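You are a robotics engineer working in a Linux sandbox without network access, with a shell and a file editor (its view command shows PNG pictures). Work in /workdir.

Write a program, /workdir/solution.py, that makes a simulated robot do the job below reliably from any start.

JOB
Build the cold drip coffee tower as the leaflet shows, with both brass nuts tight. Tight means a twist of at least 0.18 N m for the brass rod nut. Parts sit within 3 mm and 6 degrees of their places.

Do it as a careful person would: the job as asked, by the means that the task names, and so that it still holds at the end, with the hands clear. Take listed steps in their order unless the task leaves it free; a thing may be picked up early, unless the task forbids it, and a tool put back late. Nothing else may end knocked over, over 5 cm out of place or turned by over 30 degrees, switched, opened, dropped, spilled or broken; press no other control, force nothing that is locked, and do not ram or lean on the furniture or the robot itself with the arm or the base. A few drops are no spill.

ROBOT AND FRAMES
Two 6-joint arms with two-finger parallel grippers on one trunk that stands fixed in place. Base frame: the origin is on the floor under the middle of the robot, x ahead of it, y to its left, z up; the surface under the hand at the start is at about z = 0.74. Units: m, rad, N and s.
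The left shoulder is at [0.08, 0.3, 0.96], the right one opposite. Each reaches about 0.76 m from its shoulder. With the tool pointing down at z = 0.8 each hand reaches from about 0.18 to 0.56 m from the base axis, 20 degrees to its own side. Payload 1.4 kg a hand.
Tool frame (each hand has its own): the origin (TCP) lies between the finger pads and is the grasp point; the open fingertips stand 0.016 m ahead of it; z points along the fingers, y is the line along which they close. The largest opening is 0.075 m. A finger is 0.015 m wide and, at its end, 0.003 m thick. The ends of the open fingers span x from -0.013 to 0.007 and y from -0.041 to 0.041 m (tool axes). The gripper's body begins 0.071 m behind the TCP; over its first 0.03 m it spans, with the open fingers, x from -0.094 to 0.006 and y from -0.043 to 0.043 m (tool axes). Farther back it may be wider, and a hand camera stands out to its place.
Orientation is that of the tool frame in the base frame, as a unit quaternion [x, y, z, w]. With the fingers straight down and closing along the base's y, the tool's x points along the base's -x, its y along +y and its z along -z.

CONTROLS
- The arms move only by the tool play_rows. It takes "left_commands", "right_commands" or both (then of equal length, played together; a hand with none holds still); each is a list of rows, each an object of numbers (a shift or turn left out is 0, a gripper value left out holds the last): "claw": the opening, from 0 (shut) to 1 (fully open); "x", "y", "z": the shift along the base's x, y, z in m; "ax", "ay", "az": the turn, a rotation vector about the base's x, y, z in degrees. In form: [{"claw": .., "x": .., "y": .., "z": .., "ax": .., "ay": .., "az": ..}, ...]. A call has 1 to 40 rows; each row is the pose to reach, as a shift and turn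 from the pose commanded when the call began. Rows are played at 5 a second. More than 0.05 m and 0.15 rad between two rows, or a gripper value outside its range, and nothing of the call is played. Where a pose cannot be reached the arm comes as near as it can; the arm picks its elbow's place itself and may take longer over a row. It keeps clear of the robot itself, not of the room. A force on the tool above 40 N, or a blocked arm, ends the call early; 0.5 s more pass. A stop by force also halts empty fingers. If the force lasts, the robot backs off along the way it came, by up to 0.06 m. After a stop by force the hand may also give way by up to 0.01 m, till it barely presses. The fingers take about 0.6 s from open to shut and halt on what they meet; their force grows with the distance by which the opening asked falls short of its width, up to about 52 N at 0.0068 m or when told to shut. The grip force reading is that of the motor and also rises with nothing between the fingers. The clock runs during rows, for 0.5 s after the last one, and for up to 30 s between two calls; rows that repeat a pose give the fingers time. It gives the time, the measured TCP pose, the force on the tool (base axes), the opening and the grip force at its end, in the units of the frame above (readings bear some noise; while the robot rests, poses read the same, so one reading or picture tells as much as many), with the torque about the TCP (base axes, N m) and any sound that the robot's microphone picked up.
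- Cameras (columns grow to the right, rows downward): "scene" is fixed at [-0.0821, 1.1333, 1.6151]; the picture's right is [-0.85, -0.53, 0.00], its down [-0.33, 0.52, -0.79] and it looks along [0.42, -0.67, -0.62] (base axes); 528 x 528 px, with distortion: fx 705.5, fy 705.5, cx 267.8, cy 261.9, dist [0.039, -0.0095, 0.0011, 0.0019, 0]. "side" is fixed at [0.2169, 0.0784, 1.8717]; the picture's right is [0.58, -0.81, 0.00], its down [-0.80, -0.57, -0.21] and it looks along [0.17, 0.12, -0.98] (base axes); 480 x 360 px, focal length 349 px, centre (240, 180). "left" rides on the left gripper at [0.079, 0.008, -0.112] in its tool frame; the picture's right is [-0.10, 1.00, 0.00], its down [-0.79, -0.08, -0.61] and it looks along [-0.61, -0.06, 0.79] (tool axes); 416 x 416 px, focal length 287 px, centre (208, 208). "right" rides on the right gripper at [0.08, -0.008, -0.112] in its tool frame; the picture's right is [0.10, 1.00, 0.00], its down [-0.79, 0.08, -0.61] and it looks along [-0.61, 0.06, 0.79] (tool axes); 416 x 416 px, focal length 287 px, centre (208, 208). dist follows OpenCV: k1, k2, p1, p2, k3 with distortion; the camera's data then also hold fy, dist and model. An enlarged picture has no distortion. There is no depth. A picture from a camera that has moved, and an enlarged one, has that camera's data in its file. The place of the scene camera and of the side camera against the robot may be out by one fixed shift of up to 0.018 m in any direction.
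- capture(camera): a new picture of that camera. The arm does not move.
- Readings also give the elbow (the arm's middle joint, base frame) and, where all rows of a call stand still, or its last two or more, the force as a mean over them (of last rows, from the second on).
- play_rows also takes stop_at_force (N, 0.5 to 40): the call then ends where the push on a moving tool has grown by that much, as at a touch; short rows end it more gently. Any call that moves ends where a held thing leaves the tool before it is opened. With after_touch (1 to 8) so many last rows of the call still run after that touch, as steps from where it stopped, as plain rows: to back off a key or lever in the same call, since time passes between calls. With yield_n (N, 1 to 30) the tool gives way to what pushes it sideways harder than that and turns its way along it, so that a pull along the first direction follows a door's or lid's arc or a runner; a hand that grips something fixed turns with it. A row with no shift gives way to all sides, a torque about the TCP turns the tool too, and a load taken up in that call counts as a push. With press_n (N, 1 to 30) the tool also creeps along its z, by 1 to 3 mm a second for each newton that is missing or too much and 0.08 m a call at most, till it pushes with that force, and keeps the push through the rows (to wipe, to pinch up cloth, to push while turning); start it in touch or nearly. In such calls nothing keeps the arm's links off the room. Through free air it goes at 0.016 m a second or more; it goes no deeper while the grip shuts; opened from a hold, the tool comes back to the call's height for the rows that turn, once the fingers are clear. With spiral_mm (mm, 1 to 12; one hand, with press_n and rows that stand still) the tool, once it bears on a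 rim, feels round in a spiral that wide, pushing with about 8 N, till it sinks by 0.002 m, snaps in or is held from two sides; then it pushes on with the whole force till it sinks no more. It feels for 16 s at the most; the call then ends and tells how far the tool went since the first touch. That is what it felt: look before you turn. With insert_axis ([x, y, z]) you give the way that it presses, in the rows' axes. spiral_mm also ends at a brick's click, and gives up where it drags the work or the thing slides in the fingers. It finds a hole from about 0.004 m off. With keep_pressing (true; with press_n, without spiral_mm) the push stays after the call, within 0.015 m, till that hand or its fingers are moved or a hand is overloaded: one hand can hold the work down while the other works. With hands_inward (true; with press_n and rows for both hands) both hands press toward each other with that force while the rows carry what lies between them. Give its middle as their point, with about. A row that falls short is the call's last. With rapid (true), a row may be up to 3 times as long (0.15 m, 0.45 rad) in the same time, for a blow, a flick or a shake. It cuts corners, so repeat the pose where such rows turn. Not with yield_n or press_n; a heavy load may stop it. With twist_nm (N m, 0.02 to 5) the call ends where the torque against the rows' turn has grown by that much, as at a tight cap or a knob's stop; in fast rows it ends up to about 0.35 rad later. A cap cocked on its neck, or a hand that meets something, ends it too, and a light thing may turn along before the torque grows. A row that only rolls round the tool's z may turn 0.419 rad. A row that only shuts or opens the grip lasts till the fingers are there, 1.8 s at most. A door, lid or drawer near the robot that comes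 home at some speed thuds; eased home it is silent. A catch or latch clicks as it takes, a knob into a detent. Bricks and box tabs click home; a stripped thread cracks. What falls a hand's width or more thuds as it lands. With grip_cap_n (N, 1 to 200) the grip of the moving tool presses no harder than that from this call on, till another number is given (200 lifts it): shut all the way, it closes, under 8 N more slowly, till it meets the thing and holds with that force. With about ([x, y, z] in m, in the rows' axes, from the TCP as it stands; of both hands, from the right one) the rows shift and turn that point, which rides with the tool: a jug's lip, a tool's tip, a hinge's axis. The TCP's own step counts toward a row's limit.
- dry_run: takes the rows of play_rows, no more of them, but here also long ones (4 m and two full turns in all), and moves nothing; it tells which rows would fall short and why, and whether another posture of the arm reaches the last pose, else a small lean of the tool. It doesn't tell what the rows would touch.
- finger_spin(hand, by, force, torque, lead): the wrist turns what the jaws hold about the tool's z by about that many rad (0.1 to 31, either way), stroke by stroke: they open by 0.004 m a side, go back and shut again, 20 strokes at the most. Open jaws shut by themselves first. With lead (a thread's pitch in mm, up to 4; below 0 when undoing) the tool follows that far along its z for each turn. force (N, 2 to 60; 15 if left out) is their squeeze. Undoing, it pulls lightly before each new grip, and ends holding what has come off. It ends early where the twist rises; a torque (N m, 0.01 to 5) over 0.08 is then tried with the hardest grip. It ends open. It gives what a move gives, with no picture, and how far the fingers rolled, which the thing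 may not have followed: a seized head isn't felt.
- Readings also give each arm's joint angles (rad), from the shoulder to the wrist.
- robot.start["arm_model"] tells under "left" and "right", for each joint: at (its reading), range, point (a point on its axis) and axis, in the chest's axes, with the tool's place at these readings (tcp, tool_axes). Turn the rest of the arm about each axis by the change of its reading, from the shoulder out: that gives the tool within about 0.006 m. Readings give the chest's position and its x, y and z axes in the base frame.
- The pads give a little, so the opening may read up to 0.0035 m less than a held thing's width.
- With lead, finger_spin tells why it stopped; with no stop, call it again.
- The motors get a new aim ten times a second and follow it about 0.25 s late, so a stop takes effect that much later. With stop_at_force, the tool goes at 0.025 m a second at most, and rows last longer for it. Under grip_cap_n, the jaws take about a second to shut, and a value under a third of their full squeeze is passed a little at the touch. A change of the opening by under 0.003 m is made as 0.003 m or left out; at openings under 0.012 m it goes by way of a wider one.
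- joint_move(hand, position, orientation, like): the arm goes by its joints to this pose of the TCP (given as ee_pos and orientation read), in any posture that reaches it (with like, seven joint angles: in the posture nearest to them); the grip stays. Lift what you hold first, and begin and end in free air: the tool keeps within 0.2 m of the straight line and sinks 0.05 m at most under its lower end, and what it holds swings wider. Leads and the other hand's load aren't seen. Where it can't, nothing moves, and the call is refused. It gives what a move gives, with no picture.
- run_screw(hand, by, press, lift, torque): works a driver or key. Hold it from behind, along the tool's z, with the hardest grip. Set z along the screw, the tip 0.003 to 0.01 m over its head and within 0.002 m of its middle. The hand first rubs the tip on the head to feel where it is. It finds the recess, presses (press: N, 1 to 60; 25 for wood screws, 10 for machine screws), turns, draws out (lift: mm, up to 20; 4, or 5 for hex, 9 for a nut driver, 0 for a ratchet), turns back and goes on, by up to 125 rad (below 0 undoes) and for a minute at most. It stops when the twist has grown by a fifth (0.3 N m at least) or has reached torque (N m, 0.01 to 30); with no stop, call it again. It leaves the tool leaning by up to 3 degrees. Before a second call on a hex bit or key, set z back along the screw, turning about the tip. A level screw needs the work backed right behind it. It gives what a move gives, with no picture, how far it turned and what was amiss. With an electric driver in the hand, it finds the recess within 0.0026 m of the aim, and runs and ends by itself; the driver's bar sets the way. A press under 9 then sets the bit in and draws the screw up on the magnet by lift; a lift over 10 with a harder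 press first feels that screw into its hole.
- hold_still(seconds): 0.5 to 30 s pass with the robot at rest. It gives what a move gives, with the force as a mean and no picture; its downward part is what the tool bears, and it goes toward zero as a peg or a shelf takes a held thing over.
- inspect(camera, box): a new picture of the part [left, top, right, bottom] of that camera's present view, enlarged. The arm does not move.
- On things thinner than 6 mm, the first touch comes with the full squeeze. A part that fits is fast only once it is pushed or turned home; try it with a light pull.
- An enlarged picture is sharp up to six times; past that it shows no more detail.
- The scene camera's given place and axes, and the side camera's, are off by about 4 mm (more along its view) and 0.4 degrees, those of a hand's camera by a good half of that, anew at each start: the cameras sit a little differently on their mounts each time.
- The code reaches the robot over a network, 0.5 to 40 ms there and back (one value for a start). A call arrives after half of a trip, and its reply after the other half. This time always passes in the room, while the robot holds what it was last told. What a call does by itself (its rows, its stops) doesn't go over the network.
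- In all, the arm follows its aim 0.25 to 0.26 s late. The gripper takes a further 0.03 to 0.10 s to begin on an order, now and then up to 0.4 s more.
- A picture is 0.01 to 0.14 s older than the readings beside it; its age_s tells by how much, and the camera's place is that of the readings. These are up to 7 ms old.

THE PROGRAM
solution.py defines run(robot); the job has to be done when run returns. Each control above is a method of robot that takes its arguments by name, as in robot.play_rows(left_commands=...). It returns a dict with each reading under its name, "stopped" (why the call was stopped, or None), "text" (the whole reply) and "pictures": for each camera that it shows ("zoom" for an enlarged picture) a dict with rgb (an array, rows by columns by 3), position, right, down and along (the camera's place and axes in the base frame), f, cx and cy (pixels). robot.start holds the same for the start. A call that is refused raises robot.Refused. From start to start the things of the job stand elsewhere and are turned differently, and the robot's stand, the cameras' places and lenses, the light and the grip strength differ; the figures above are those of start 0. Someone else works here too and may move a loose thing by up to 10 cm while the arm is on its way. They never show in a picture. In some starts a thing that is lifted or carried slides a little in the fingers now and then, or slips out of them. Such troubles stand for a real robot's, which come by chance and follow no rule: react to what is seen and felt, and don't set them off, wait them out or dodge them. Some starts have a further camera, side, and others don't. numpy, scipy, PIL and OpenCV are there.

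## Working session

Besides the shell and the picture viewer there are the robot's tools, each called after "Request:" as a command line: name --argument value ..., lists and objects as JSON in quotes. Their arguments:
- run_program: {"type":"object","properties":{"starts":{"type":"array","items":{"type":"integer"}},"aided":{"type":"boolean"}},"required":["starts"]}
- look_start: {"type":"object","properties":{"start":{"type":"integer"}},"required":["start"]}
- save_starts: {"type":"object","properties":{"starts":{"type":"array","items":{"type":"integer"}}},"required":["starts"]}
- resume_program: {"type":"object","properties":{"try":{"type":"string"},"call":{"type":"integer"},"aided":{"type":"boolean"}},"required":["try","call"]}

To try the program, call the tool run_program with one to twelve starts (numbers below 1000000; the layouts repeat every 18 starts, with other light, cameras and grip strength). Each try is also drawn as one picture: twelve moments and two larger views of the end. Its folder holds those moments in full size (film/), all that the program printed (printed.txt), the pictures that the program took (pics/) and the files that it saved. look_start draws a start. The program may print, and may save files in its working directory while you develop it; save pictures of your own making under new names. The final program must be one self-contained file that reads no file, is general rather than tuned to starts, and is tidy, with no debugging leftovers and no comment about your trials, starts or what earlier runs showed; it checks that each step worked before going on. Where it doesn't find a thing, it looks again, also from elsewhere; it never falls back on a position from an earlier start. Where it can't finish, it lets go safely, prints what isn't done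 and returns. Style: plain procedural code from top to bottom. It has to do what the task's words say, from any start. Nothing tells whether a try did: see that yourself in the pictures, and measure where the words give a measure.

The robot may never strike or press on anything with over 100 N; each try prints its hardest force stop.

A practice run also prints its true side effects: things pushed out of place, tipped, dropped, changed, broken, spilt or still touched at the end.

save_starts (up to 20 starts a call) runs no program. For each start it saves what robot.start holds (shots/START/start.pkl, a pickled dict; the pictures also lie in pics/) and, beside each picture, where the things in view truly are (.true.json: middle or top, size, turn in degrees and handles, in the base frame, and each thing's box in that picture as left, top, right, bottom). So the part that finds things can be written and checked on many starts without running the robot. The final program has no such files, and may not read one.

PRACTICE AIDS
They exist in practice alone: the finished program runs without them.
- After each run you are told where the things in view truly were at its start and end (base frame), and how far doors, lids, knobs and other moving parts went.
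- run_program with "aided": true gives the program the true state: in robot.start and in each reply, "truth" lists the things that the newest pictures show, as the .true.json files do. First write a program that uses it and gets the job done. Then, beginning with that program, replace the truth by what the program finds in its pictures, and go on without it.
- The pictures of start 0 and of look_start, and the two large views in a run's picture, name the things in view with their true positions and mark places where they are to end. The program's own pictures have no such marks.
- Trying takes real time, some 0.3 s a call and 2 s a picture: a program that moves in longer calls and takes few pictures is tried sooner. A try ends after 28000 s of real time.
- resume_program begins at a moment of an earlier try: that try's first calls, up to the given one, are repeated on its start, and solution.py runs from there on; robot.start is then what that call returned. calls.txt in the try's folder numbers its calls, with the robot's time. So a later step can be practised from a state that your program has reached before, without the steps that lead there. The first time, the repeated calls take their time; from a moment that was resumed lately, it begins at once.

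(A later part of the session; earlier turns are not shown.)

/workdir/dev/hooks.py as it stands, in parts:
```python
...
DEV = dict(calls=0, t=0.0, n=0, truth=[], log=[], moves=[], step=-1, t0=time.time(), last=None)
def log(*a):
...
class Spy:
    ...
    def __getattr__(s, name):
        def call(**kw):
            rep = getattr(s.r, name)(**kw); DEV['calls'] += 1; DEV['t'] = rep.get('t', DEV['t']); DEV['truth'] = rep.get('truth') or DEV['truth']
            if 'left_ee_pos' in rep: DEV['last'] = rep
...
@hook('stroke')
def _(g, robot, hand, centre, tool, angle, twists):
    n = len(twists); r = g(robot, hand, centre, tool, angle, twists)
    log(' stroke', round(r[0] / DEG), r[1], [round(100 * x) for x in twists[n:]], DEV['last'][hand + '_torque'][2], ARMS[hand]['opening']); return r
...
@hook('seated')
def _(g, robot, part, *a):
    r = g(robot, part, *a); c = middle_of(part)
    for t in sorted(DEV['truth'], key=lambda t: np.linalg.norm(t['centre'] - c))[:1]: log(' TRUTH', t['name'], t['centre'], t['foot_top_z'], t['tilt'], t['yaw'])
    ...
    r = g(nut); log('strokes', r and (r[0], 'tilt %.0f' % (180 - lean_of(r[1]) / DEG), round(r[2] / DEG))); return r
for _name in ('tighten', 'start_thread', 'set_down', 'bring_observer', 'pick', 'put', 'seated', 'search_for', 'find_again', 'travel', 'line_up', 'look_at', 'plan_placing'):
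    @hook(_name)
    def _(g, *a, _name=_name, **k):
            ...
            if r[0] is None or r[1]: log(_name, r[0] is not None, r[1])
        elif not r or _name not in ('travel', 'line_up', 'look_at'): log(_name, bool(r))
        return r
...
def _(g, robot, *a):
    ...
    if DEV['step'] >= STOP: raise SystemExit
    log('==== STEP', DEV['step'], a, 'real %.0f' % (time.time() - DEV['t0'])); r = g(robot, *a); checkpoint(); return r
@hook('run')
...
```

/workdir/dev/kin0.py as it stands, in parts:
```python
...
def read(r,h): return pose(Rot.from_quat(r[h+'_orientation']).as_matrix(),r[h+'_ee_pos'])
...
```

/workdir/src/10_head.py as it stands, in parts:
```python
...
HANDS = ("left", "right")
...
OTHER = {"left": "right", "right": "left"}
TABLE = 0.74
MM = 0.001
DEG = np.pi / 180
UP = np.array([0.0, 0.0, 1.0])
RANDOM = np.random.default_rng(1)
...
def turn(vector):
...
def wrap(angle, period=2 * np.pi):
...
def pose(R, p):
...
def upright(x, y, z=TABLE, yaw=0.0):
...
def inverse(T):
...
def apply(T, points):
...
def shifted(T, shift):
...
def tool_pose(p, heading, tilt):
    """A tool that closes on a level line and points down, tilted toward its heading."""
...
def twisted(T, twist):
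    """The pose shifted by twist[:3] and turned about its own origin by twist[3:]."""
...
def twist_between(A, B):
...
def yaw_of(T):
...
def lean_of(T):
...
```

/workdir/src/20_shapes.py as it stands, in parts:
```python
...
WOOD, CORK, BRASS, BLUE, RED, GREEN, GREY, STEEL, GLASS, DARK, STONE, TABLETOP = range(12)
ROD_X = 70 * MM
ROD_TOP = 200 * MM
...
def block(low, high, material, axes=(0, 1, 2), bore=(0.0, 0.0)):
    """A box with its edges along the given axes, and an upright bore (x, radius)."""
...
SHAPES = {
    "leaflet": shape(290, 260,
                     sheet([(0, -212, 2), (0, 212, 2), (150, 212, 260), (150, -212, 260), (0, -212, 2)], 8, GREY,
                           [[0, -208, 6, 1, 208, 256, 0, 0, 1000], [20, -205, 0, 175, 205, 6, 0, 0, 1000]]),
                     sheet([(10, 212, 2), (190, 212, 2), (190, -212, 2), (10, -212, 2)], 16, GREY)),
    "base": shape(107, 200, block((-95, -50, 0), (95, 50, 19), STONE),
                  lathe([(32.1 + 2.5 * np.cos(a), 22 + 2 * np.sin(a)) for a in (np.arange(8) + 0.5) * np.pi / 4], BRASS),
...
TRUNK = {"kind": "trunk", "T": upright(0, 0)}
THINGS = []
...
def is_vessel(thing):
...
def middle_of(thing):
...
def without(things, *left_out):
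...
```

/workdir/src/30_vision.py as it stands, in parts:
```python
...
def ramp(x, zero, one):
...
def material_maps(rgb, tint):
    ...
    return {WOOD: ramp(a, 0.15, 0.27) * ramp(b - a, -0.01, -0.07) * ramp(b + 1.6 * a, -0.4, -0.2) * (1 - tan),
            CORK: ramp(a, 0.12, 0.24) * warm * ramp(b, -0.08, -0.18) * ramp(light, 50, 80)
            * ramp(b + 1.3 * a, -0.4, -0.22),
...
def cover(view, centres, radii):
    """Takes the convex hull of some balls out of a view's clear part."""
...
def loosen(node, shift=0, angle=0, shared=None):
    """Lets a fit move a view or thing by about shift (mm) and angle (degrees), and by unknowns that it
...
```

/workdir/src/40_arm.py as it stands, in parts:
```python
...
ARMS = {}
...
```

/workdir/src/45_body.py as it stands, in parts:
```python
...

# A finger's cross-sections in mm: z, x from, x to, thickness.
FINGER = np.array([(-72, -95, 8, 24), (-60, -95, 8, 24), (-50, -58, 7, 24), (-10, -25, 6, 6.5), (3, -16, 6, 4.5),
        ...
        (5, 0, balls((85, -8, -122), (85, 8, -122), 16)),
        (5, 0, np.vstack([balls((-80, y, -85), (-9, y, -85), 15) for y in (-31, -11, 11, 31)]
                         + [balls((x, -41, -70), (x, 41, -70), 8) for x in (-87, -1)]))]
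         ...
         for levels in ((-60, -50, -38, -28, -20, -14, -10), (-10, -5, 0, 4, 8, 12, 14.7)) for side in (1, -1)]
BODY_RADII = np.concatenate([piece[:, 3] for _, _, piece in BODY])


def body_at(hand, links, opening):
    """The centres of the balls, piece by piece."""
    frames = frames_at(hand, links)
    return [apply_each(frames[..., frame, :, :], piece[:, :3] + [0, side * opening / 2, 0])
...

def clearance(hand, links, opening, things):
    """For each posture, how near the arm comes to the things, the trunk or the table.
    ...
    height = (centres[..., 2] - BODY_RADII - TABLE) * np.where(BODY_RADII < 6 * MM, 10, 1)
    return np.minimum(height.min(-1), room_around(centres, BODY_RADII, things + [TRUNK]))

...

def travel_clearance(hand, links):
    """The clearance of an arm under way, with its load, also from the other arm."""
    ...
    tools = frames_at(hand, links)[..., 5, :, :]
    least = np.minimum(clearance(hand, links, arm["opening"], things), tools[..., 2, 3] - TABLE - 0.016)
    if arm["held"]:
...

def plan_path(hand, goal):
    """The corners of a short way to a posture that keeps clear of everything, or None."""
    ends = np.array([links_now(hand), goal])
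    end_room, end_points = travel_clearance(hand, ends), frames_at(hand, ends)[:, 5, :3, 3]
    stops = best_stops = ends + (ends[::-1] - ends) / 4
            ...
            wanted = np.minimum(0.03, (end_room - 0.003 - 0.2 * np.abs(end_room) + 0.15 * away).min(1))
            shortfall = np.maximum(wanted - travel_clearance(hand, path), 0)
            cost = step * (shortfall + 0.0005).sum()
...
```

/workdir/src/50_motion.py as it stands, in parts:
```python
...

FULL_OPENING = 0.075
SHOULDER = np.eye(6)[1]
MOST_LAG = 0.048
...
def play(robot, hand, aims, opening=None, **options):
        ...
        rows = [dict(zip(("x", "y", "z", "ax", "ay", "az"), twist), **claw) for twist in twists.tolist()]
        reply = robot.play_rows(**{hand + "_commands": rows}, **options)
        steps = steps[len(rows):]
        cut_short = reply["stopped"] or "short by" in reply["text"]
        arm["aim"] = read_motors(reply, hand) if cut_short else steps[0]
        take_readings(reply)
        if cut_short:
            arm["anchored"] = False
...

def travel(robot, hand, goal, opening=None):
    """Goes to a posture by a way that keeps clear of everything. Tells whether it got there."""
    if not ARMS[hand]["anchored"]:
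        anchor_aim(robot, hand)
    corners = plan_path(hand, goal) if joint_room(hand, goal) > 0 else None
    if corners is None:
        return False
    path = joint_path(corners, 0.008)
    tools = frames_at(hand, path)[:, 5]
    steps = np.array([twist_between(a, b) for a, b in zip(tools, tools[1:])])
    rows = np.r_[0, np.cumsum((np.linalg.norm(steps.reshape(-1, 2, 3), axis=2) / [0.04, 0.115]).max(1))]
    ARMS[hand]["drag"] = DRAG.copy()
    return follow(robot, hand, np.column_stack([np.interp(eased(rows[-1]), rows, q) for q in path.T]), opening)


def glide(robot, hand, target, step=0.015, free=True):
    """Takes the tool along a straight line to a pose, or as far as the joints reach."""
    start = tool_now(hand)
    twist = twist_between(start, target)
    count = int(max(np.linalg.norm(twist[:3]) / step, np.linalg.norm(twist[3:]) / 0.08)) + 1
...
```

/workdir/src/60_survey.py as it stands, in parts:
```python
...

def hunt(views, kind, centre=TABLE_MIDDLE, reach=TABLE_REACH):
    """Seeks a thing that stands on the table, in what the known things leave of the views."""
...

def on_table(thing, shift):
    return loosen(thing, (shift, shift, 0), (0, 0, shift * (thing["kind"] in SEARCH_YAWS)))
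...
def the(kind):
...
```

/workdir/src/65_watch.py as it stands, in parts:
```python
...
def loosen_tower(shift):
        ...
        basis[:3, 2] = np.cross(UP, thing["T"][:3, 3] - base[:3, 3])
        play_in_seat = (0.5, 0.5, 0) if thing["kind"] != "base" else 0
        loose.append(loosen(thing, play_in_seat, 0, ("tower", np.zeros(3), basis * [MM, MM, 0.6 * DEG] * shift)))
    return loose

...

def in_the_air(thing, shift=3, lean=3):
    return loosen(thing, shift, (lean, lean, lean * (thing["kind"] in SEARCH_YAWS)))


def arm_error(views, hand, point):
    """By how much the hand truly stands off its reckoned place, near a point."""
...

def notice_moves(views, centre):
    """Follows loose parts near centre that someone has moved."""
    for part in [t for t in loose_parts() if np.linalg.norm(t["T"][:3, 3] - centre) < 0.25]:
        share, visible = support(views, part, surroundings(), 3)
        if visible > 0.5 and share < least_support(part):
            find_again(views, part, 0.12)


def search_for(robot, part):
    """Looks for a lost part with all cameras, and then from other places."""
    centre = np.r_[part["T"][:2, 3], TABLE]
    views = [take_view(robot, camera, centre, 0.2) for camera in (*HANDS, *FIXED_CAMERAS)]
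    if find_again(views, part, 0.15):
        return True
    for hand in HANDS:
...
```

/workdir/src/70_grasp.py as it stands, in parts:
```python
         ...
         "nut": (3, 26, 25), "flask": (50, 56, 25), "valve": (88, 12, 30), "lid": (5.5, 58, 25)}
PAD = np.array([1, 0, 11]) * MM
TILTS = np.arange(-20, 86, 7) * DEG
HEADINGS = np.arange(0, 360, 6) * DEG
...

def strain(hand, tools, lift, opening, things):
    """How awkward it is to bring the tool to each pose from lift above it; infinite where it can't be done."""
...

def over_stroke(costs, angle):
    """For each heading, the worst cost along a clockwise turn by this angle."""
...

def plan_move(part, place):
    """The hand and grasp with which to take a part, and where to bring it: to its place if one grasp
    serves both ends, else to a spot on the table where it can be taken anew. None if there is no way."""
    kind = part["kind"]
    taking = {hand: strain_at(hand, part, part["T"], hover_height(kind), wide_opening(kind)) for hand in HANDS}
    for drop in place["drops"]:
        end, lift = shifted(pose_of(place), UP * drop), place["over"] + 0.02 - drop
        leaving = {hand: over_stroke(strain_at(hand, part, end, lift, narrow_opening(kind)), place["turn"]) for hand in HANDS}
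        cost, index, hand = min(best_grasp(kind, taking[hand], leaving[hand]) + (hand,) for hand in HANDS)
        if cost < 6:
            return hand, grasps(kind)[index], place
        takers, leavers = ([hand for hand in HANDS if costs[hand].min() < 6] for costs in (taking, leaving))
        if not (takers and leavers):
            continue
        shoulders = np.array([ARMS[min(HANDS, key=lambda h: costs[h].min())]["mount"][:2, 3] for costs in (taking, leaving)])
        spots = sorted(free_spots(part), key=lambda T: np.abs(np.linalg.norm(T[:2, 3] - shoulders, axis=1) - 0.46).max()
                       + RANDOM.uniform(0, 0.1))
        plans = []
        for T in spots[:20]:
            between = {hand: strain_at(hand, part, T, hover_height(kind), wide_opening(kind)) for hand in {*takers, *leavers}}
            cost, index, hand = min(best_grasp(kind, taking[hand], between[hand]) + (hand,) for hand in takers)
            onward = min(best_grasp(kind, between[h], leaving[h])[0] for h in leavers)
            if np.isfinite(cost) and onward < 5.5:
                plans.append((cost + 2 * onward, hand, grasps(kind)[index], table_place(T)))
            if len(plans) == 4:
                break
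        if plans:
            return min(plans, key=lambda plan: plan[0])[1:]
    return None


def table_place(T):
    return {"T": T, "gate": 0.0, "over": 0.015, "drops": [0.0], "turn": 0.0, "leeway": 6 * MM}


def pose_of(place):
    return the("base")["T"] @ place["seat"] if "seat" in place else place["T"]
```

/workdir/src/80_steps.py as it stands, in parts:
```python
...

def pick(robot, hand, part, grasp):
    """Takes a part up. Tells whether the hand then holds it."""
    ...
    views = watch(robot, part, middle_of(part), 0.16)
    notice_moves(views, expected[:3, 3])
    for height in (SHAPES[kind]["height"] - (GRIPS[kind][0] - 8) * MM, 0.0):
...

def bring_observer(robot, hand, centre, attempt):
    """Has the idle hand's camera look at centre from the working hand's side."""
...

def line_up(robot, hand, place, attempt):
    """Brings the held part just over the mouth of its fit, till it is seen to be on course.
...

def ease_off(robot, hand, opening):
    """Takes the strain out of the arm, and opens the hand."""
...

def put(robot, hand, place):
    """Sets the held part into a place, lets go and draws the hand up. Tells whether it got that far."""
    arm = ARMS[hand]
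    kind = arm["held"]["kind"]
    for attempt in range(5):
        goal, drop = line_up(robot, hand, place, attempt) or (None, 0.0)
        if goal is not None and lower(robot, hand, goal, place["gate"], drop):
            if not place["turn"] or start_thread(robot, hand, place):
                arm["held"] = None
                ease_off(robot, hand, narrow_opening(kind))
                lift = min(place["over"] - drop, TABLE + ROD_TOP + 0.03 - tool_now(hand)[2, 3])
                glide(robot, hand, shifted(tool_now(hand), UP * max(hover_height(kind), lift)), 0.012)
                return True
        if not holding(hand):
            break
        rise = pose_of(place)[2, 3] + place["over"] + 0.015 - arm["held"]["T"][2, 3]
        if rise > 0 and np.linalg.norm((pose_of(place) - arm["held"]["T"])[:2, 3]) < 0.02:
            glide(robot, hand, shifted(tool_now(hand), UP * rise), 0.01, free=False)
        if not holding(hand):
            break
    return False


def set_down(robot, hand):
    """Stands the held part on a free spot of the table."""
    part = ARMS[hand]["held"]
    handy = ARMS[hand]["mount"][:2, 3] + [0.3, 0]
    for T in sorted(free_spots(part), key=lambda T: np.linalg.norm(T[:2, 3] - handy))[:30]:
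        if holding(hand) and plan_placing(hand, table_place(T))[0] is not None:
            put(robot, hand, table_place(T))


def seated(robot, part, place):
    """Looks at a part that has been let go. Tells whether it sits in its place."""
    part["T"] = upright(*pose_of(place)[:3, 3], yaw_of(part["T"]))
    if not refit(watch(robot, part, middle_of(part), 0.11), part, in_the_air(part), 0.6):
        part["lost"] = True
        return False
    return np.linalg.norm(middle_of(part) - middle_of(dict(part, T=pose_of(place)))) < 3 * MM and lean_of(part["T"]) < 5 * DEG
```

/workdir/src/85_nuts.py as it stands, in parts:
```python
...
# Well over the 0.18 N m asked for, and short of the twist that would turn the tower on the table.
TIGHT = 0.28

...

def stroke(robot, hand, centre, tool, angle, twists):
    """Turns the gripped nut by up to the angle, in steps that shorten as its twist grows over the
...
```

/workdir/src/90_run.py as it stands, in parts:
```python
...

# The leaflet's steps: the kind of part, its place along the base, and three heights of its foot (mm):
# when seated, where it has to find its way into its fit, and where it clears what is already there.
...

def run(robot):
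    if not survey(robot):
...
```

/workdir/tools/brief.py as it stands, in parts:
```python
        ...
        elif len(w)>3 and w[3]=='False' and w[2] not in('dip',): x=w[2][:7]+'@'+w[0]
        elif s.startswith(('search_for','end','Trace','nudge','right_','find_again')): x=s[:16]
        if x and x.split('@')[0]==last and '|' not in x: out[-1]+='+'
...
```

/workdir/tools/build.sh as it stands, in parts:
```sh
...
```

```bash
cd /workdir && cat > /tmp/e.py <<'E'
exec(open('/workdir/tools/ed.py').read())
rep('20',"block((-95, -50, 0), (95, 50, 19), STONE)","block((-95, -50, 1.5), (95, 50, 19), STONE)")
sub('30',"            CORK: ramp(a, 0.12","            BRASS:",'''            CORK: ramp(a, 0.12, 0.24) * warm * ramp(b, -0.08, -0.18) * ramp(light, 40, 65)
            * np.maximum(ramp(b + 1.3 * a, -0.4, -0.22), ramp(light, 110, 85) * ramp(a, 0.25, 0.35)),
''')
sub('45',"        (5, 0, np.vstack([balls((-80","BODY +=",'''        (5, 0, np.vstack([balls((-73, y, -78), (-16, y, -78), 22) for y in (-23, 0, 23)]
                         + [balls((x, -39, -64), (x, 39, -64), 8) for x in (-87, -1)]))]
''')
rep('45','''for _, _, piece in BODY])
''','''for _, _, piece in BODY])
PAD = np.array([1, 0, 11]) * MM
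# The farther a piece of the hand lies from the pads, the less sure its place is.
BODY_MARGINS = np.concatenate([(frame == 5) * 7 * MM * ramp(np.linalg.norm(piece[:, :3] - PAD, axis=1), 0.02, 0.09)
                               for frame, _, piece in BODY])
''')
rep('45',"room_around(centres, BODY_RADII, things + [TRUNK]))","room_around(centres, BODY_RADII + BODY_MARGINS, things + [TRUNK]))")

rep('50','''        reply = robot.play_rows(**{hand + "_commands": rows}, **options)
''','''        try:
            reply = robot.play_rows(**{hand + "_commands": rows}, **options)
        except robot.Refused:
            arm["anchored"] = False
            return False
''')
sub('50',"def travel(","def glide(",'''def travel(robot, hand, goal, opening=None):
    """Goes to a posture by a way that keeps clear of everything, slowly where it is narrow.
    Tells whether it got there."""
    if not ARMS[hand]["anchored"]:
        anchor_aim(robot, hand)
    corners = plan_path(hand, goal, opening or ARMS[hand]["opening"]) if joint_room(hand, goal) > 0 else None
    if corners is None:
        return False
    path = joint_path(corners, 0.008)
    tools = frames_at(hand, path)[:, 5]
    steps = np.array([twist_between(a, b) for a, b in zip(tools, tools[1:])])
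    pace = np.clip(travel_clearance(hand, path[1:], ARMS[hand]["opening"]) / 0.03, 0.3, 1)
    rows = np.r_[0, np.cumsum((np.linalg.norm(steps.reshape(-1, 2, 3), axis=2) / [0.04, 0.115]).max(1) / pace)]
    ARMS[hand]["drag"] = DRAG.copy()
    done = follow(robot, hand, np.column_stack([np.interp(eased(rows[-1]), rows, q) for q in path.T]), opening)
    return done and np.linalg.norm((tool_now(hand) - tools[-1])[:3, 3]) < 0.025


''')
rep('45','def travel_clearance(hand, links):','def travel_clearance(hand, links, opening=FULL_OPENING):')
rep('45','clearance(hand, links, arm["opening"], things)','clearance(hand, links, opening, things)')
rep('45','def plan_path(hand, goal):','def plan_path(hand, goal, opening):')
rep('45','travel_clearance(hand, ends)','travel_clearance(hand, ends, opening)')
rep('45','travel_clearance(hand, path)','travel_clearance(hand, path, opening)')
rep('50','FULL_OPENING = 0.075\n','')
rep('45',"# A finger's cross","FULL_OPENING = 0.075\n# A finger's cross")

rep('70','PAD = np.array([1, 0, 11]) * MM\nTILTS = np.arange(-20, 86, 7) * DEG','TILTS = np.r_[-24:42:7, 44:86:4] * DEG')
sub('70',"def strain(","def over_stroke",'''def strain(hand, tools, drop, lift, opening, things):
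    """How awkward it is to bring the tool down from lift over each pose, to it or to a height of up
    to drop over it; infinite where it can't be done. Returns the costs for some such heights, and these."""
    ends = np.linspace(drop, 0, 4 if drop else 1)
    room, free, elbow, costs = np.inf, 0.04, np.inf, []
    for z in np.r_[np.linspace(lift, drop + 0.012, 3), ends]:
        links = solve_joints(hand, shifted(tools, UP * z))
        room, elbow = np.minimum(room, joint_room(hand, links)), np.minimum(elbow, links[..., 2])
        free = np.where(room > 0.03, free, 0.0)
        free[free > MM] = np.minimum(free[free > MM], clearance(hand, links[free > MM], opening, things))
        cost = 0.1 / room.clip(0.03) + 4 * MM / free.clip(MM) + 10 * (0.95 - elbow).clip(0) ** 2
        costs.append(np.where(free > MM, cost + links[..., 4:] ** 2 @ [1, 0.15] + 8 * np.sqrt(z), np.inf))
    return np.array(costs[3:]), ends


def strain_at(hand, part, T, drop, lift, opening):
    things = without(THINGS, part) + [dict(part, T=T)]
    costs = strain(hand, T @ grasps(part["kind"]), drop, lift, opening, things)[0]
    return costs.min(0) + 0.5 * (TILTS[:, None] - 0.3) ** 2


def taking_strain(hand, part, T):
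    return strain_at(hand, part, T, 0, hover_height(part["kind"]), wide_opening(part["kind"]))


''')
sub('70',"def plan_move(","def pose_of",'''def plan_move(part, place):
    """The hand and grasp with which to take a part, and where to bring it: to its place if one grasp
    serves both ends, else to a spot on the table where it can be taken anew. None if there is no way."""
    kind = part["kind"]
    taking = {hand: taking_strain(hand, part, part["T"]) for hand in HANDS}
    leaving = {hand: over_stroke(strain_at(hand, part, pose_of(place), place["drop"], place["over"] + 0.02,
                                           narrow_opening(kind)), place["turn"]) for hand in HANDS}
    takers, leavers = ([hand for hand in HANDS if np.isfinite(costs[hand].min())] for costs in (taking, leaving))
    if not (takers and leavers):
        return None
    cost, index, hand = min(best_grasp(kind, taking[hand], leaving[hand]) + (hand,) for hand in HANDS)
    plans = [(cost, hand, grasps(kind)[index], place)]
    if cost > 2.5 + sum(min(costs[hand].min() for hand in HANDS) for costs in (taking, leaving)):
        shoulders = np.array([ARMS[min(HANDS, key=lambda h: costs[h].min())]["mount"][:2, 3] for costs in (taking, leaving)])
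        spots = sorted(free_spots(part), key=lambda T: np.abs(np.linalg.norm(T[:2, 3] - shoulders, axis=1) - 0.46).max()
                       + RANDOM.uniform(0, 0.1))
        for T in spots[:20]:
            between = {hand: taking_strain(hand, part, T) for hand in {*takers, *leavers}}
            cost, index, hand = min(best_grasp(kind, taking[hand], between[hand]) + (hand,) for hand in takers)
            cost += min(best_grasp(kind, between[h], leaving[h])[0] for h in leavers)
            if np.isfinite(cost):
                plans.append((cost + 1.5, hand, grasps(kind)[index], table_place(T)))
            if len(plans) == 5:
                break
    cost, *plan = min(plans, key=lambda plan: plan[0])
    return plan if np.isfinite(cost) else None


def table_place(T):
    return {"T": T, "gate": 0.0, "over": 0.015, "drop": 4.5 * MM, "turn": 0.0, "leeway": 6 * MM}


''')
E
python3 /tmp/e.py; cat > tools/plantest.py <<'E'
exec(open('/workdir/tools/dbg.py').read())
OUT=pickle.load(open('/workdir/dev/layouts.pkl','rb')); OUT[10][-2]['T']=upright(.62,.07,TABLE,.09)
for s in map(int,sys.argv[1:]):
    S=pickle.load(open(f'shots/{s}/start.pkl','rb'))
    for h in HANDS: set_up_arm(S,h); c=np.zeros(21); c[[8,10,14]]=-.004,-.017,-.005; calibrate(h,c/SPREAD)
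    THINGS[:]=OUT[s]; base=THINGS[-1]; left=THINGS[:-2]; out=[]; t0=time.time()
    for step in STEPS:
        kind=step[0]; place=tower_place(*step)
        part=[t for t in left if t['kind']==kind][0]; left=without(left,part); goal=pose_of(place)
        A={h:taking_strain(h,part,part['T']) for h in HANDS}; B={h:over_stroke(strain_at(h,part,goal,place['drop'],place['over']+.02,narrow_opening(kind)),place['turn']) for h in HANDS}
        c,(i,j),h=min(best_grasp(kind,A[h],B[h])+(h,) for h in HANDS)
        rg=lambda X:'/'.join(h[0]+'%.0f..%.0f'%tuple(TILTS[np.isfinite(X[h]).any(1)][[0,-1]]/DEG) for h in HANDS if np.isfinite(X[h]).any())
        if np.isfinite(c):
            ARMS[h].update(held=part,grip=inverse(grasps(kind)[i,j])); d=plan_placing(h,place)[1]; ARMS[h]['held']=None
            if c>3.5 or d or kind in('beaker',): out.append('%s %s%.0f(%.1f+%.1f)%s'%(kind[:3],h[0],TILTS[i]/DEG,A[h][i,j],c-A[h][i,j],'v%.0f'%(d/MM) if d else ''))
        else: out.append('*%s[%s>%s]'%(kind[:3].upper(),rg(A),rg(B)))
        part['T']=goal
    print(s,' '.join(out),flush=True)
E
```

```text
(no output)
```

```bash
cd /workdir && cat > /tmp/e.py <<'E'
exec(open('/workdir/tools/ed.py').read())
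sub('70',"def pose_of",None,'''def pose_of(place):
    """A place on the tower goes with the part that it lies on."""
    return place["on"]["T"] @ inverse(place["on"]["seat"]) @ place["seat"] if "seat" in place else place["T"]


''')
sub('60',"def hunt(","def on_table",'''def candidates(views, kind, centre, reach, obstacles):
    """Up to five poses, apart from each other and from the obstacles, where a thing of this kind may stand."""
    places, poses = [place for view in views for place in likely_places(view, kind, centre, reach)], []
    for score, T in sorted(places, key=lambda place: -place[0])[:60]:
        if score > 0.1 and len(poses) < 5 and all(np.linalg.norm((T - other)[:3, 3]) > 0.02 for other in poses) \\
                and room_around(apply(T, SHAPES[kind]["points"]), 0.0, obstacles) > -4 * MM:
            poses.append(T)
    return poses


def hunt(views, kind, centre=TABLE_MIDDLE, reach=TABLE_REACH):
    """Seeks a thing that stands on the table, in what the known things leave of the views."""
    views = [dict(view, clear=view["clear"].copy()) for view in views]
    for view in views:
        for thing in surroundings():
            for piece in SHAPES[thing["kind"]]["pieces"]:
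                cover(view, apply(thing["T"], piece[::3]), 0.8 * MM)
    best, best_share = None, 0.0
    for T in candidates(views, kind, centre, reach, THINGS):
        thing = {"kind": kind, "T": T, "seat": np.eye(4)} if kind == "base" else {"kind": kind, "T": T}
        size = max(1.0, SHAPES[kind]["radius"] / 0.07)
        fit(views, [thing], [on_table(thing, 10 * size)], np.array([4, 3, 2, 1.5]) * size)
        share, visible = support(views, thing, within=1.2 * size)
        if share * min(1, visible / 0.7) > max(best_share, least_support(thing)):
            best, best_share = thing, share * min(1, visible / 0.7)
    return best


''')
rep('65','''        play_in_seat = (0.5, 0.5, 0) if thing["kind"] != "base" else 0
        loose.append(loosen(thing, play_in_seat, 0, ("tower", np.zeros(3), basis * [MM, MM, 0.6 * DEG] * shift)))
''','''        slack = np.array([0.5, 0.5, 0]) * (thing["kind"] != "base")
        shared = "tower", np.zeros(3), basis * [MM, MM, 0.6 * DEG] * shift
        loose.append(loosen(thing, slack, slack * is_vessel(thing), shared))
''')
rep('65','def arm_error(','''def best_fit(views, thing, starts, freedom, others):
    """Fits a thing from each of some poses, and leaves it where the views bear it out best."""
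    ends = []
    for start in starts:
        thing["T"] = start
        fit(views, [thing], [freedom(thing, 8)], (8, 5, 3, 2), others)
        ends.append((support(views, thing, others, 2)[0], thing["T"]))
    thing["T"] = max(ends, key=lambda end: end[0])[1]


def tower_in_place(views):
    shares, visible = np.transpose([support(views, thing, surroundings()) for thing in tower()
                                    if thing["kind"] in ("base", "long", "short", "yoke")])
    return (shares - 0.62) @ visible > -0.03


def find_tower(robot):
    """Follows the tower to where it has slid."""
    base = the("base")
    before = base["T"]
    views = watch(robot, base, middle_of(base), 0.22)
    starts = candidates(views, "base", before[:3, 3], 0.1, [])
    starts += [before @ upright(0, 0, 0, yaw * DEG) for yaw in (0, -6, 6)]
    best_fit(views, base, starts, on_table, without(surroundings(), *tower()))
    base["T"] = upright(*base["T"][:3, 3], yaw_of(before) + wrap(yaw_of(base["T"]) - yaw_of(before), np.pi))
    fit(views, tower(), loosen_tower(3), (6, 4, 2), surroundings())


def examine(robot, part, centre, slide):
    """Measures the pose of a part that is off the table against the things round centre, also if it lies
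    well off where it was thought to be. Returns the views, and from how many sides it was seen."""
    views, expected = watch(robot, part, centre, 0.11), part["T"]
    sides = refit(views, part, in_the_air(part), slide)
    if not tower_in_place(views):
        find_tower(robot)
        sides = refit(views, part, in_the_air(part), 1.0)
    if sides < 2 or support(views, part, surroundings())[0] < least_support(part) + 0.15:
        twists = np.vstack([np.eye(6), -np.eye(6)]) * np.repeat([9 * MM, 14 * DEG], 3)
        pivot = upright(0, 0, SHAPES[part["kind"]]["height"] * 0.75)
        starts = [part["T"]] + [twisted(expected @ pivot, twist) @ inverse(pivot) for twist in twists]
        trial = dict(part)
        best_fit(views, trial, starts, in_the_air, without(surroundings(), part))
        shares = [support(views, thing, without(surroundings(), part))[0] for thing in (part, trial)]
        if shares[1] > max(shares[0] + 0.12, least_support(part) + 0.1):
            part["T"] = trial["T"]
            sides = refit(views, part, in_the_air(part))
    return views, sides


def arm_error(''')
rep('65','''def in_the_air(thing, shift=3, lean=3):
    return loosen(thing, shift, (lean, lean, lean * (thing["kind"] in SEARCH_YAWS)))''','''def in_the_air(thing, shift=3):
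    return loosen(thing, shift, (shift, shift, shift * (thing["kind"] in SEARCH_YAWS)))''')
rep('65','''        if visible > 0.5 and share < least_support(part):
            find_again(views, part, 0.12)
''','''        before = part["T"]
        if visible > 0.5 and share < least_support(part) and find_again(views, part, 0.12) \\
                and np.linalg.norm(twist_between(before, part["T"]) * [1, 1, 0, 0, 0, 0.06]) < 0.015:
            part["T"] = before
''')
sub('80',"def pick(","def bring_observer",'''def reach_for(robot, hand, part, grasp, opening):
    """Brings the hand down to a pose on a part, guided by its camera. Tells whether it got there,
    and by how much the hand truly stands off its reckoned place."""
    kind, expected, pad = part["kind"], part["T"], pose(np.eye(3), PAD)
    views = watch(robot, part, middle_of(part), 0.16)
    notice_moves(views, expected[:3, 3])
    for height in (SHAPES[kind]["height"] - (GRIPS[kind][0] - 8) * MM, 0.0):
        if not refit(views, part, on_table(part, 5)):
            part["lost"] = True
        error = arm_error(views, hand, middle_of(part))
        target = shifted(part["T"] @ grasp, -error)
        if part.get("lost") or np.linalg.norm(twist_between(expected, part["T"]) * [1, 1, 1, 0, 0, 0.1]) > 0.01 \\
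                or clearance(hand, solve_joints(hand, target), opening, without(THINGS, part)) < -0.03:
            return False, error
        if height:
            glide(robot, hand, shifted(target, UP * height))
            views = [take_view(robot, hand)]
    if not poise(robot, hand, pad, target @ pad, 5 * MM, 1.1 * MM):
        return False, error
    dip(robot, hand, PAD, apply(target, PAD)[2])
    return apply(tool_now(hand), PAD)[2] < apply(target, PAD)[2] + 3 * MM, error


def pick(robot, hand, part, grasp):
    """Takes a part up. Tells whether the hand then holds it."""
    arm, kind = ARMS[hand], part["kind"]
    over = shifted(part["T"] @ grasp, UP * hover_height(kind))
    if not travel(robot, hand, solve_joints(hand, over), wide_opening(kind)):
        return False
    there, error = reach_for(robot, hand, part, grasp, wide_opening(kind))
    if there:
        set_opening(robot, hand, 0, GRIPS[kind][2])
        arm["held"], arm["grip"] = part, inverse(tool_now(hand)) @ shifted(part["T"], -error)
        arm["grip"][1, 3] = 0
    glide(robot, hand, shifted(tool_now(hand), UP * (over - tool_now(hand))[2, 3]), 0.01, free=False)
    return holding(hand)


def sight_load(robot, hand, centre, slide=0.2):
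    """Measures how the held part lies against the things round centre. Tells from how many sides it was seen."""
    arm = ARMS[hand]
    part = arm["held"]
    sides = examine(robot, part, centre, slide)[1]
    if sides:
        arm["grip"] = inverse(tool_now(hand)) @ part["T"]
    part["T"] = tool_now(hand) @ arm["grip"]
    return sides


''')
rep('80','''np.linalg.norm(twist_between(expected, part["T"]) * [1, 1, 1, 0, 0, 0.1]) > 0.01 \\
                or clearance(hand, solve_joints(hand, target), opening, without(THINGS, part)) < -0.03:''','''moved or np.linalg.norm(twist_between(expected, part["T"]) * [1, 1, 1, 0, 0, 0.1]) > 0.01:''')
rep('80','    notice_moves(views, expected[:3, 3])','    moved = notice_moves(views, expected[:3, 3])')
rep('80','def reach_for(robot, hand, part, grasp, opening)','def reach_for(robot, hand, part, grasp)')
rep('80','reach_for(robot, hand, part, grasp, wide_opening(kind))','reach_for(robot, hand, part, grasp)')
sub('65',"def notice_moves","def search_for",'''def notice_moves(views, centre):
    """Follows loose parts near centre that someone has moved. Tells whether there were any."""
    moved = False
    for part in [t for t in loose_parts() if np.linalg.norm(t["T"][:3, 3] - centre) < 0.25]:
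        before, (share, visible) = part["T"], support(views, part, surroundings(), 3)
        if visible > 0.5 and share < least_support(part) and find_again(views, part, 0.12) \\
                and np.linalg.norm(twist_between(before, part["T"]) * [1, 1, 0, 0, 0, 0.06]) > 0.015:
            moved = True
        else:
            part["T"] = before
    return moved


''')
sub('80',"    for drop in place[\"drops\"]:","def line_up",'''    costs, drops = strain(hand, pose_of(place) @ turns @ inverse(ARMS[hand]["grip"]), place["drop"],
                          place["over"] + 0.015, narrow_opening(part["kind"]), without(THINGS, part))
    costs = over_stroke(costs, place["turn"])
    level, index = np.unravel_index(costs.argmin(), costs.shape)
    return turns[index] if np.isfinite(costs.min()) else None, drops[level]


''')
sub('80',"def line_up","def ease_off",'''def line_up(robot, hand, place, turned, attempt):
    """Brings the held part just over the mouth of its fit, till it is seen to be on course.
    Later attempts aim a little aside. Returns the part's goal, or None."""
    arm = ARMS[hand]
    part = arm["held"]
    aside = 1.2 * MM * (attempt > 1) * turn(UP * 2.4 * attempt)[0]
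    above = shifted(pose_of(place) @ turned, UP * (place["over"] + 0.02)) @ inverse(arm["grip"])
    if not (travel(robot, hand, solve_joints(hand, above)) and holding(hand)):
        return None
    centre = pose_of(place)[:3, 3] + UP * place["over"]
    vantages = [0, 1, 2] if "seat" in place else []
    if vantages and not can_see(OTHER[hand], part):
        bring_observer(robot, hand, centre, vantages.pop(0))
    for look in range(7):
        sides = sight_load(robot, hand, centre, 1.0 if attempt and not look else 0.2)
        while sides < 2 and vantages:
            bring_observer(robot, hand, centre, vantages.pop(0))
            sides = sight_load(robot, hand, centre)
        goal = shifted(pose_of(place) @ turned, aside)
        over, mouth = (shifted(goal, UP * place[level]) for level in ("over", "gate"))
        miss = course(hand, arm["grip"], over)[1]
        if not (sides and holding(hand)) or np.linalg.norm(miss * [1, 1, 0, 0.1, 0.1, 0.1]) > 0.035:
            break
        miss *= [1, 1, 0, 0.012, 0.012, 0.06 * (part["kind"] == "yoke")]
        if look and np.linalg.norm(miss) < place["leeway"] * (0.9 + look / 8):
            ready = place["gate"] == place["over"] or poise(robot, hand, arm["grip"], mouth, 6 * MM, place["leeway"] / 2)
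            return goal if ready and holding(hand) else None
        if not (poise(robot, hand, arm["grip"], over, 7 * MM, place["leeway"] / 2) and holding(hand)):
            break
    return None


def lower(robot, hand, goal, gate, drop):
    """Lowers the held part through the mouth of its fit, to the height drop over its goal.
    Tells whether it is there, or at least so deep in its fit that it can't miss its seat."""
    part, grip = ARMS[hand]["held"], ARMS[hand]["grip"]
    foot, floor = grip[:3, 3], goal[2, 3] + drop
    if gate - drop > 7 * MM and not dip(robot, hand, foot, goal[2, 3] + gate - 7 * MM, 2.5 * MM):
        return False
    stalls = 0
    while part["T"][2, 3] > floor + 12 * MM and stalls < 2 and holding(hand):
        z = max(part["T"][2, 3] - 0.03, floor + 5 * MM)
        glide(robot, hand, shifted(goal, UP * (z - goal[2, 3])) @ inverse(grip), 0.006, free=False)
        stalls += int((part["T"][2, 3] - z) / (7 * MM))
    dip(robot, hand, foot, floor, MM)
    return holding(hand) and part["T"][2, 3] < floor + np.clip(0.4 * (gate - drop), 2.5 * MM, 0.02)


''')
sub('80',"def put(","def set_down",'''def put(robot, hand, place):
    """Sets the held part into a place, lets go and draws the hand up. Tells whether it got that far."""
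    arm = ARMS[hand]
    part = arm["held"]
    for attempt in range(5):
        rise = pose_of(place)[2, 3] + place["over"] + 0.015 - part["T"][2, 3]
        if rise > 0 and np.linalg.norm((pose_of(place) - part["T"])[:2, 3]) < 0.02:
            glide(robot, hand, shifted(tool_now(hand), UP * rise), 0.01, free=False)
        turned, drop = plan_placing(hand, place) if holding(hand) and attempt < 4 else (None, 0.0)
        if turned is None:
            break
        goal = line_up(robot, hand, place, turned, attempt)
        if goal is not None and lower(robot, hand, goal, place["gate"], drop):
            if not place["turn"] or start_thread(robot, hand, place):
                arm["held"] = None
                ease_off(robot, hand, narrow_opening(part["kind"]))
                lift = min(place["over"] - drop, TABLE + ROD_TOP + 0.03 - tool_now(hand)[2, 3])
                glide(robot, hand, shifted(tool_now(hand), UP * max(hover_height(part["kind"]), lift)), 0.012)
                return True
    return False


''')
sub('80',"def seated(",None,'''def seated(robot, hand, part, place):
    """Looks at a part that a hand has let go, in doubt from other sides too. Tells whether it sits in its place."""
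    for attempt in range(3):
        if attempt:
            bring_observer(robot, hand, middle_of(part), attempt)
        part["T"] = upright(*pose_of(place)[:3, 3], yaw_of(part["T"]))
        views, sides = examine(robot, part, middle_of(part), 0.6)
        ideal = dict(part, T=upright(*pose_of(place)[:3, 3], yaw_of(part["T"])))
        near = np.linalg.norm(middle_of(part) - middle_of(ideal)) < 2 * place["leeway"] and lean_of(part["T"]) < 4 * DEG
        shares = [support(views, thing, without(surroundings(), part))[0] for thing in (part, ideal)]
        if sides and (near or shares[1] > shares[0] - 0.08):
            return True
    if not sides:
        part["lost"] = True
    return False


''')
rep('85','TIGHT = 0.28','TIGHT = 0.27')
sub('85',"def stroke(",None,'''def stroke(robot, hand, centre, tool, angle, longest, twists):
    """Turns the gripped nut by up to the angle, in steps that shorten as its twist grows over that of
    the first steps. Notes each step's twist. Returns the angle turned and whether the nut is tight."""
    turned = 0.0
    while turned < angle - DEG and ARMS[hand]["opening"] > 0.02:
        grown = twists[-1] - np.median(twists[:12])
        step = min(longest if grown < 0.05 else max(TIGHT + 0.04 - grown, 3 * DEG), angle - turned)
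        twists.append(swivel(robot, hand, centre, tool, -turned, -turned - step))
        turned += step
        grown = np.array(twists) - np.clip(np.median(twists[:12]), 0, 0.04)
        # Weak fingers roll off the nut again and again, a little short of the twist aimed at.
        if grown[-1] > TIGHT or (grown[-20:] > 0.8 * TIGHT).sum() > 4:
            return turned, True
    return turned, False


def tighten(robot, nut):
    """Runs a nut down its rod stroke by stroke. Tells whether it ended tight and is seen to be home."""
    plan = plan_strokes(nut)
    if plan is None:
        return False
    hand, grasp, angle = plan
    opening, twists, tight = wide_opening("nut"), [0.0], False
    park(robot, OTHER[hand], middle_of(nut)[None])
    if not travel(robot, hand, solve_joints(hand, shifted(nut["T"] @ grasp, UP * 0.025)), opening):
        return False
    for count in range(int(9 * 2 * np.pi / angle)):
        if count % 4 == 0:
            views = watch(robot, nut, middle_of(nut), 0.11)
            refit(views, nut, loosen(nut, 0.5), 0.6)
            error = arm_error(views, hand, middle_of(nut))
        nut["T"] = the("base")["T"] @ nut["seat"]
        centre, tool = middle_of(nut) - error, shifted(nut["T"] @ grasp, -error)
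        for _ in range(3):
            if np.linalg.norm(apply(tool_now(hand), PAD) - apply(tool, PAD)) > 2.5 * MM:
                glide(robot, hand, tool)
        set_opening(robot, hand, 0, 42)
        far = nut["seat"][2, 3] > NUT_HOME + 1.2 * PITCH
        turned, tight = stroke(robot, hand, centre, tool, angle, angle if far else 18 * DEG, twists)
        nut["seat"] = upright(*nut["seat"][:2, 3], max(NUT_HOME, nut["seat"][2, 3] - PITCH * turned / (2 * np.pi)))
        ease_off(robot, hand, opening)
        if tight or not turned:
            break
        swivel(robot, hand, centre, tool, -turned, 0, free=True)
    glide(robot, hand, shifted(tool_now(hand), UP * 0.025))
    home = {"on": the("base"), "seat": upright(*nut.pop("seat")[:2, 3], NUT_HOME), "leeway": MM}
    if seated(robot, hand, nut, home):
        nut["seat"] = home["seat"]
    return tight and "seat" in nut


''')
sub('90',"# The leaflet's steps","def run(",'''# The leaflet's steps: the kind of part, what it fits on, its place along the base, and three heights of its
# foot (mm): when seated, where it has to find its way into its fit, and where it clears what is already there.
STEPS = (("mat", "base", 0, 20, 24, 24),
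         ("beaker", "base", 0, 29, 29, 29),
         ("long", "base", 1, 20, 200, 200),
         ("long", "base", -1, 20, 200, 200),
         ("yoke", "base", 0, 108, 200, 200),
         ("cup", "yoke", 0, 102, 118, 118),
         ("sieve", "cup", 0, 105.5, 121, 158),
         ("spreader", "cup", 0, 152, 158, 158),
         ("short", "base", 1, 118, 200, 200),
         ("short", "base", -1, 118, 200, 200),
         ("yoke", "base", 0, 180, 200, 200),
         ("nut", "base", 1, 197.5, 200, 200),
         ("nut", "base", -1, 197.5, 200, 200),
         ("flask", "yoke", 0, 174, 190, 190),
         ("valve", "flask", 0, 177, 193, 260),
         ("lid", "flask", 0, 254, 260, 281))


def tower_place(kind, host, side, seat, gate, over):
    return {"on": max((thing for thing in THINGS if thing["kind"] == host), key=lambda thing: thing["T"][2, 3]),
            "seat": upright(side * ROD_X, 0, seat * MM), "gate": (gate - seat) * MM, "over": (over - seat) * MM,
            "drop": np.clip(gate - seat - 8, 4.5, 30) * MM * (kind != "nut"), "turn": FIRST_TURN * (kind == "nut"),
            "leeway": MM}


def do_step(robot, kind, host, side, *heights):
    """Brings one part to its place on the tower. Tells whether it is seen to sit there."""
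    place = tower_place(kind, host, side, *heights)
    part = max((thing for thing in loose_parts() if thing["kind"] == kind),
               key=lambda thing: side * apply(inverse(pose_of(place)), thing["T"][:3, 3])[0])
    for _ in range(10):
        if part.pop("lost", False) and not search_for(robot, part):
            return False
        if "seat" not in part:
            plan = plan_move(part, place)
            if plan is None:
                if draw_nearer(robot, part):
                    continue
                return False
            hand, grasp, target = plan
            park(robot, OTHER[hand], np.array([middle_of(part), pose_of(target)[:3, 3]]))
            if pick(robot, hand, part, grasp) and put(robot, hand, target):
                if seated(robot, hand, part, target) and target is place:
                    part["seat"], part["T"] = place["seat"], pose_of(place)
            elif holding(hand) and not set_down(robot, hand):
                return False
        if "seat" in part and (kind != "nut" or tighten(robot, part)):
            return True
    return False


''')
sub('80',"def set_down(","def seated(",'''def set_down(robot, hand):
    """Stands the held part on a free spot of the table. Tells whether the hand is then empty."""
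    part = ARMS[hand]["held"]
    handy = ARMS[hand]["mount"][:2, 3] + [0.3, 0]
    for T in sorted(free_spots(part), key=lambda T: np.linalg.norm(T[:2, 3] - handy))[:40]:
        if holding(hand):
            put(robot, hand, table_place(T))
    return not holding(hand)


def draw_nearer(robot, part):
    """Drags a flat part that is out of reach for a grasp toward the robot, with shut fingers pressed on its top.
    Tells whether there was a way to try it."""
    form = SHAPES[part["kind"]]
    hand = min(HANDS, key=lambda h: np.linalg.norm((part["T"] - ARMS[h]["mount"])[:2, 3]))
    heading = bearing(hand, middle_of(part))
    inward = -turn(UP * heading)[:, 0]
    spot = part["T"][:3, 3] + UP * (form["height"] + 5 * MM) + inward * 0.65 * GRIPS[part["kind"]][1] * MM / 2
    tools = np.array([tool_pose(spot, heading + aside * DEG, tilt) @ upright(0, 0, 0, roll * DEG) @ upright(*-PAD)
                      for tilt in TILTS[8:] for aside in (-12, 0, 12) for roll in range(-105, 106, 15)])
    costs = strain(hand, tools, 0, 0.03, 0.0, without(THINGS, part))[0][0]
    if form["height"] > 0.02 or not np.isfinite(costs.min()):
        return False
    park(robot, OTHER[hand], spot[None])
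    tool = tools[costs.argmin()]
    if travel(robot, hand, solve_joints(hand, shifted(tool, UP * 0.03)), 0.0):
        if reach_for(robot, hand, part, inverse(part["T"]) @ tool)[0]:
            way = np.array([shifted(tool_now(hand), inward * length) for length in np.linspace(0, 0.05, 12)])
            follow(robot, hand, solve_joints(hand, way) + SHOULDER * 0.045, free=False)
            part["lost"] = True
        glide(robot, hand, shifted(tool_now(hand), UP * 0.04), 0.01, free=False)
    return True


''')
rep('50',"opening or ARMS[hand][\"opening\"]","ARMS[hand][\"opening\"] if opening is None else opening")
rep('/workdir/dev/hooks.py','''def _(g, robot, part, *a):
    r = g(robot, part, *a); c''','''def _(g, robot, hand, part, *a):
    r = g(robot, hand, part, *a); c''')
rep('/workdir/dev/hooks.py','''tool, angle, twists):
    n = len(twists); r = g(robot, hand, centre, tool, angle, twists)''','''tool, angle, longest, twists):
    n = len(twists); r = g(robot, hand, centre, tool, angle, longest, twists)''')
rep('/workdir/dev/hooks.py',"'look_at', 'plan_placing'):","'look_at', 'plan_placing', 'find_tower', 'draw_nearer', 'notice_moves'):")
rep('/workdir/dev/hooks.py',"        elif not r or _name","        elif _name == 'notice_moves':\n            if r: log('MOVED')\n        elif not r or _name")
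rep('/workdir/dev/hooks.py',"            rep = getattr(s.r, name)(**kw);","            if DEV['calls'] > DEV.get('limit', 1e9): log('ABORT'); raise SystemExit\n            rep = getattr(s.r, name)(**kw);")
rep('/workdir/dev/hooks.py',"    log('==== STEP'","    DEV['limit'] = DEV['calls'] + 330 * (time.time() - DEV['t0'] < 4200)\n    log('==== STEP'")
rep('/workdir/tools/brief.py',"'nudge','right_','find_again'","'draw_','MOVED','ABORT'")
E
python3 /tmp/e.py; tools/build.sh dev; (python3 tools/plantest.py 0 1 2 3 4 5 6 7 8 > /tmp/p1 2>&1 &  time python3 tools/plantest.py 9 10 11 12 13 14 15 16 17 > /tmp/p2 2>&1; wait); cat /tmp/p1 /tmp/p2
```

```text
2103 solution.py
Traceback (most recent call last):
  File "/workdir/tools/plantest.py", line 9, in <module>
    part=[t for t in left if t['kind']==kind][0]; left=without(left,part); goal=pose_of(place)
                                                                                ~~~~~~~^^^^^^^
  File "/workdir/src/70_grasp.py", line 114, in pose_of
    return place["on"]["T"] @ inverse(place["on"]["seat"]) @ place["seat"] if "seat" in place else place["T"]
                                      ~~~~~~~~~~~^^^^^^^^
KeyError: 'seat'
Traceback (most recent call last):
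  File "/workdir/tools/plantest.py", line 9, in <module>
    part=[t for t in left if t['kind']==kind][0]; left=without(left,part); goal=pose_of(place)
                                                                                ~~~~~~~^^^^^^^
  File "/workdir/src/70_grasp.py", line 114, in pose_of
    return place["on"]["T"] @ inverse(place["on"]["seat"]) @ place["seat"] if "seat" in place else place["T"]
                                      ~~~~~~~~~~~^^^^^^^^
KeyError: 'seat'
real	0m13.686s
user	0m22.895s
sys	0m0.803s
```

```bash
cd /workdir && sed -i "s/        part\['T'\]=goal/        part['T']=goal; part['seat']=place['seat']/" tools/plantest.py; (python3 tools/plantest.py 0 1 2 3 4 5 6 7 8 > /tmp/p1 2>&1 &  time python3 tools/plantest.py 9 10 11 12 13 14 15 16 17 > /tmp/p2 2>&1; wait); cat /tmp/p1 /tmp/p2
```

```text
0 mat l18(0.6+1.8)v3 bea l60(1.0+1.5)
1 mat r18(0.6+1.9)v3 bea r18(0.8+1.1) lon r80(4.3+2.3) *YOK[l-24..52/r32..44>l52..84/r18..84] *NUT[>l39..84/r25..84]
2 mat l18(0.6+1.9)v3 bea l18(0.7+1.1) lon l39(1.0+2.3)v30
3 mat l32(0.8+2.9)v2 bea l56(0.8+1.4) sie r48(0.7+2.1)v8
4 mat l18(0.6+1.9)v3 bea r25(0.6+1.6)
5 mat l18(0.6+1.9)v3 bea l11(0.7+1.1) lon l44(0.6+2.2)v30
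6 mat l11(0.8+1.9)v3 bea r25(0.7+1.6)
7 mat l18(0.6+1.9)v3 bea r64(1.0+1.9) sie r48(0.6+2.1)v8
8 mat l25(0.7+2.2)v2 bea r25(0.5+1.6) lon l44(0.9+2.1)v30
9 mat l18(1.0+2.1)v3 bea r18(0.6+1.2) yok l32(1.6+1.9) *LID[>l39..84/r32..84]
10 mat l18(0.6+1.9)v3 bea r25(0.6+1.6)
11 mat r18(0.6+1.9)v3 bea r11(0.6+1.2) yok l39(2.1+2.8)v30 yok r32(1.3+2.3)
12 mat r25(1.1+2.3)v2 bea r25(0.6+1.4) yok l32(1.4+2.2)v30
13 mat l18(0.6+2.1)v3 bea r25(0.6+1.6) yok l32(1.7+2.6)v30 sie r39(0.7+1.7)v8
14 mat r18(0.6+1.9)v3 bea r56(1.0+1.6) yok l32(1.6+2.1)v30
15 *MAT[>l39..64/r39..64] bea r56(0.9+1.5) *YOK[l-24..52>l48..84/r48..84] sie l48(0.7+2.2)v8 nut r52(4.8+1.3) lid l56(4.0+1.8)
16 mat r18(0.6+1.9)v3 bea r18(0.6+1.2) yok l39(2.2+2.8)v30
17 mat r-3(0.7+1.8)v4 bea r18(0.6+1.1) sho l72(4.4+1.4)
real	6m47.878s
user	13m19.753s
sys	0m6.908s
```

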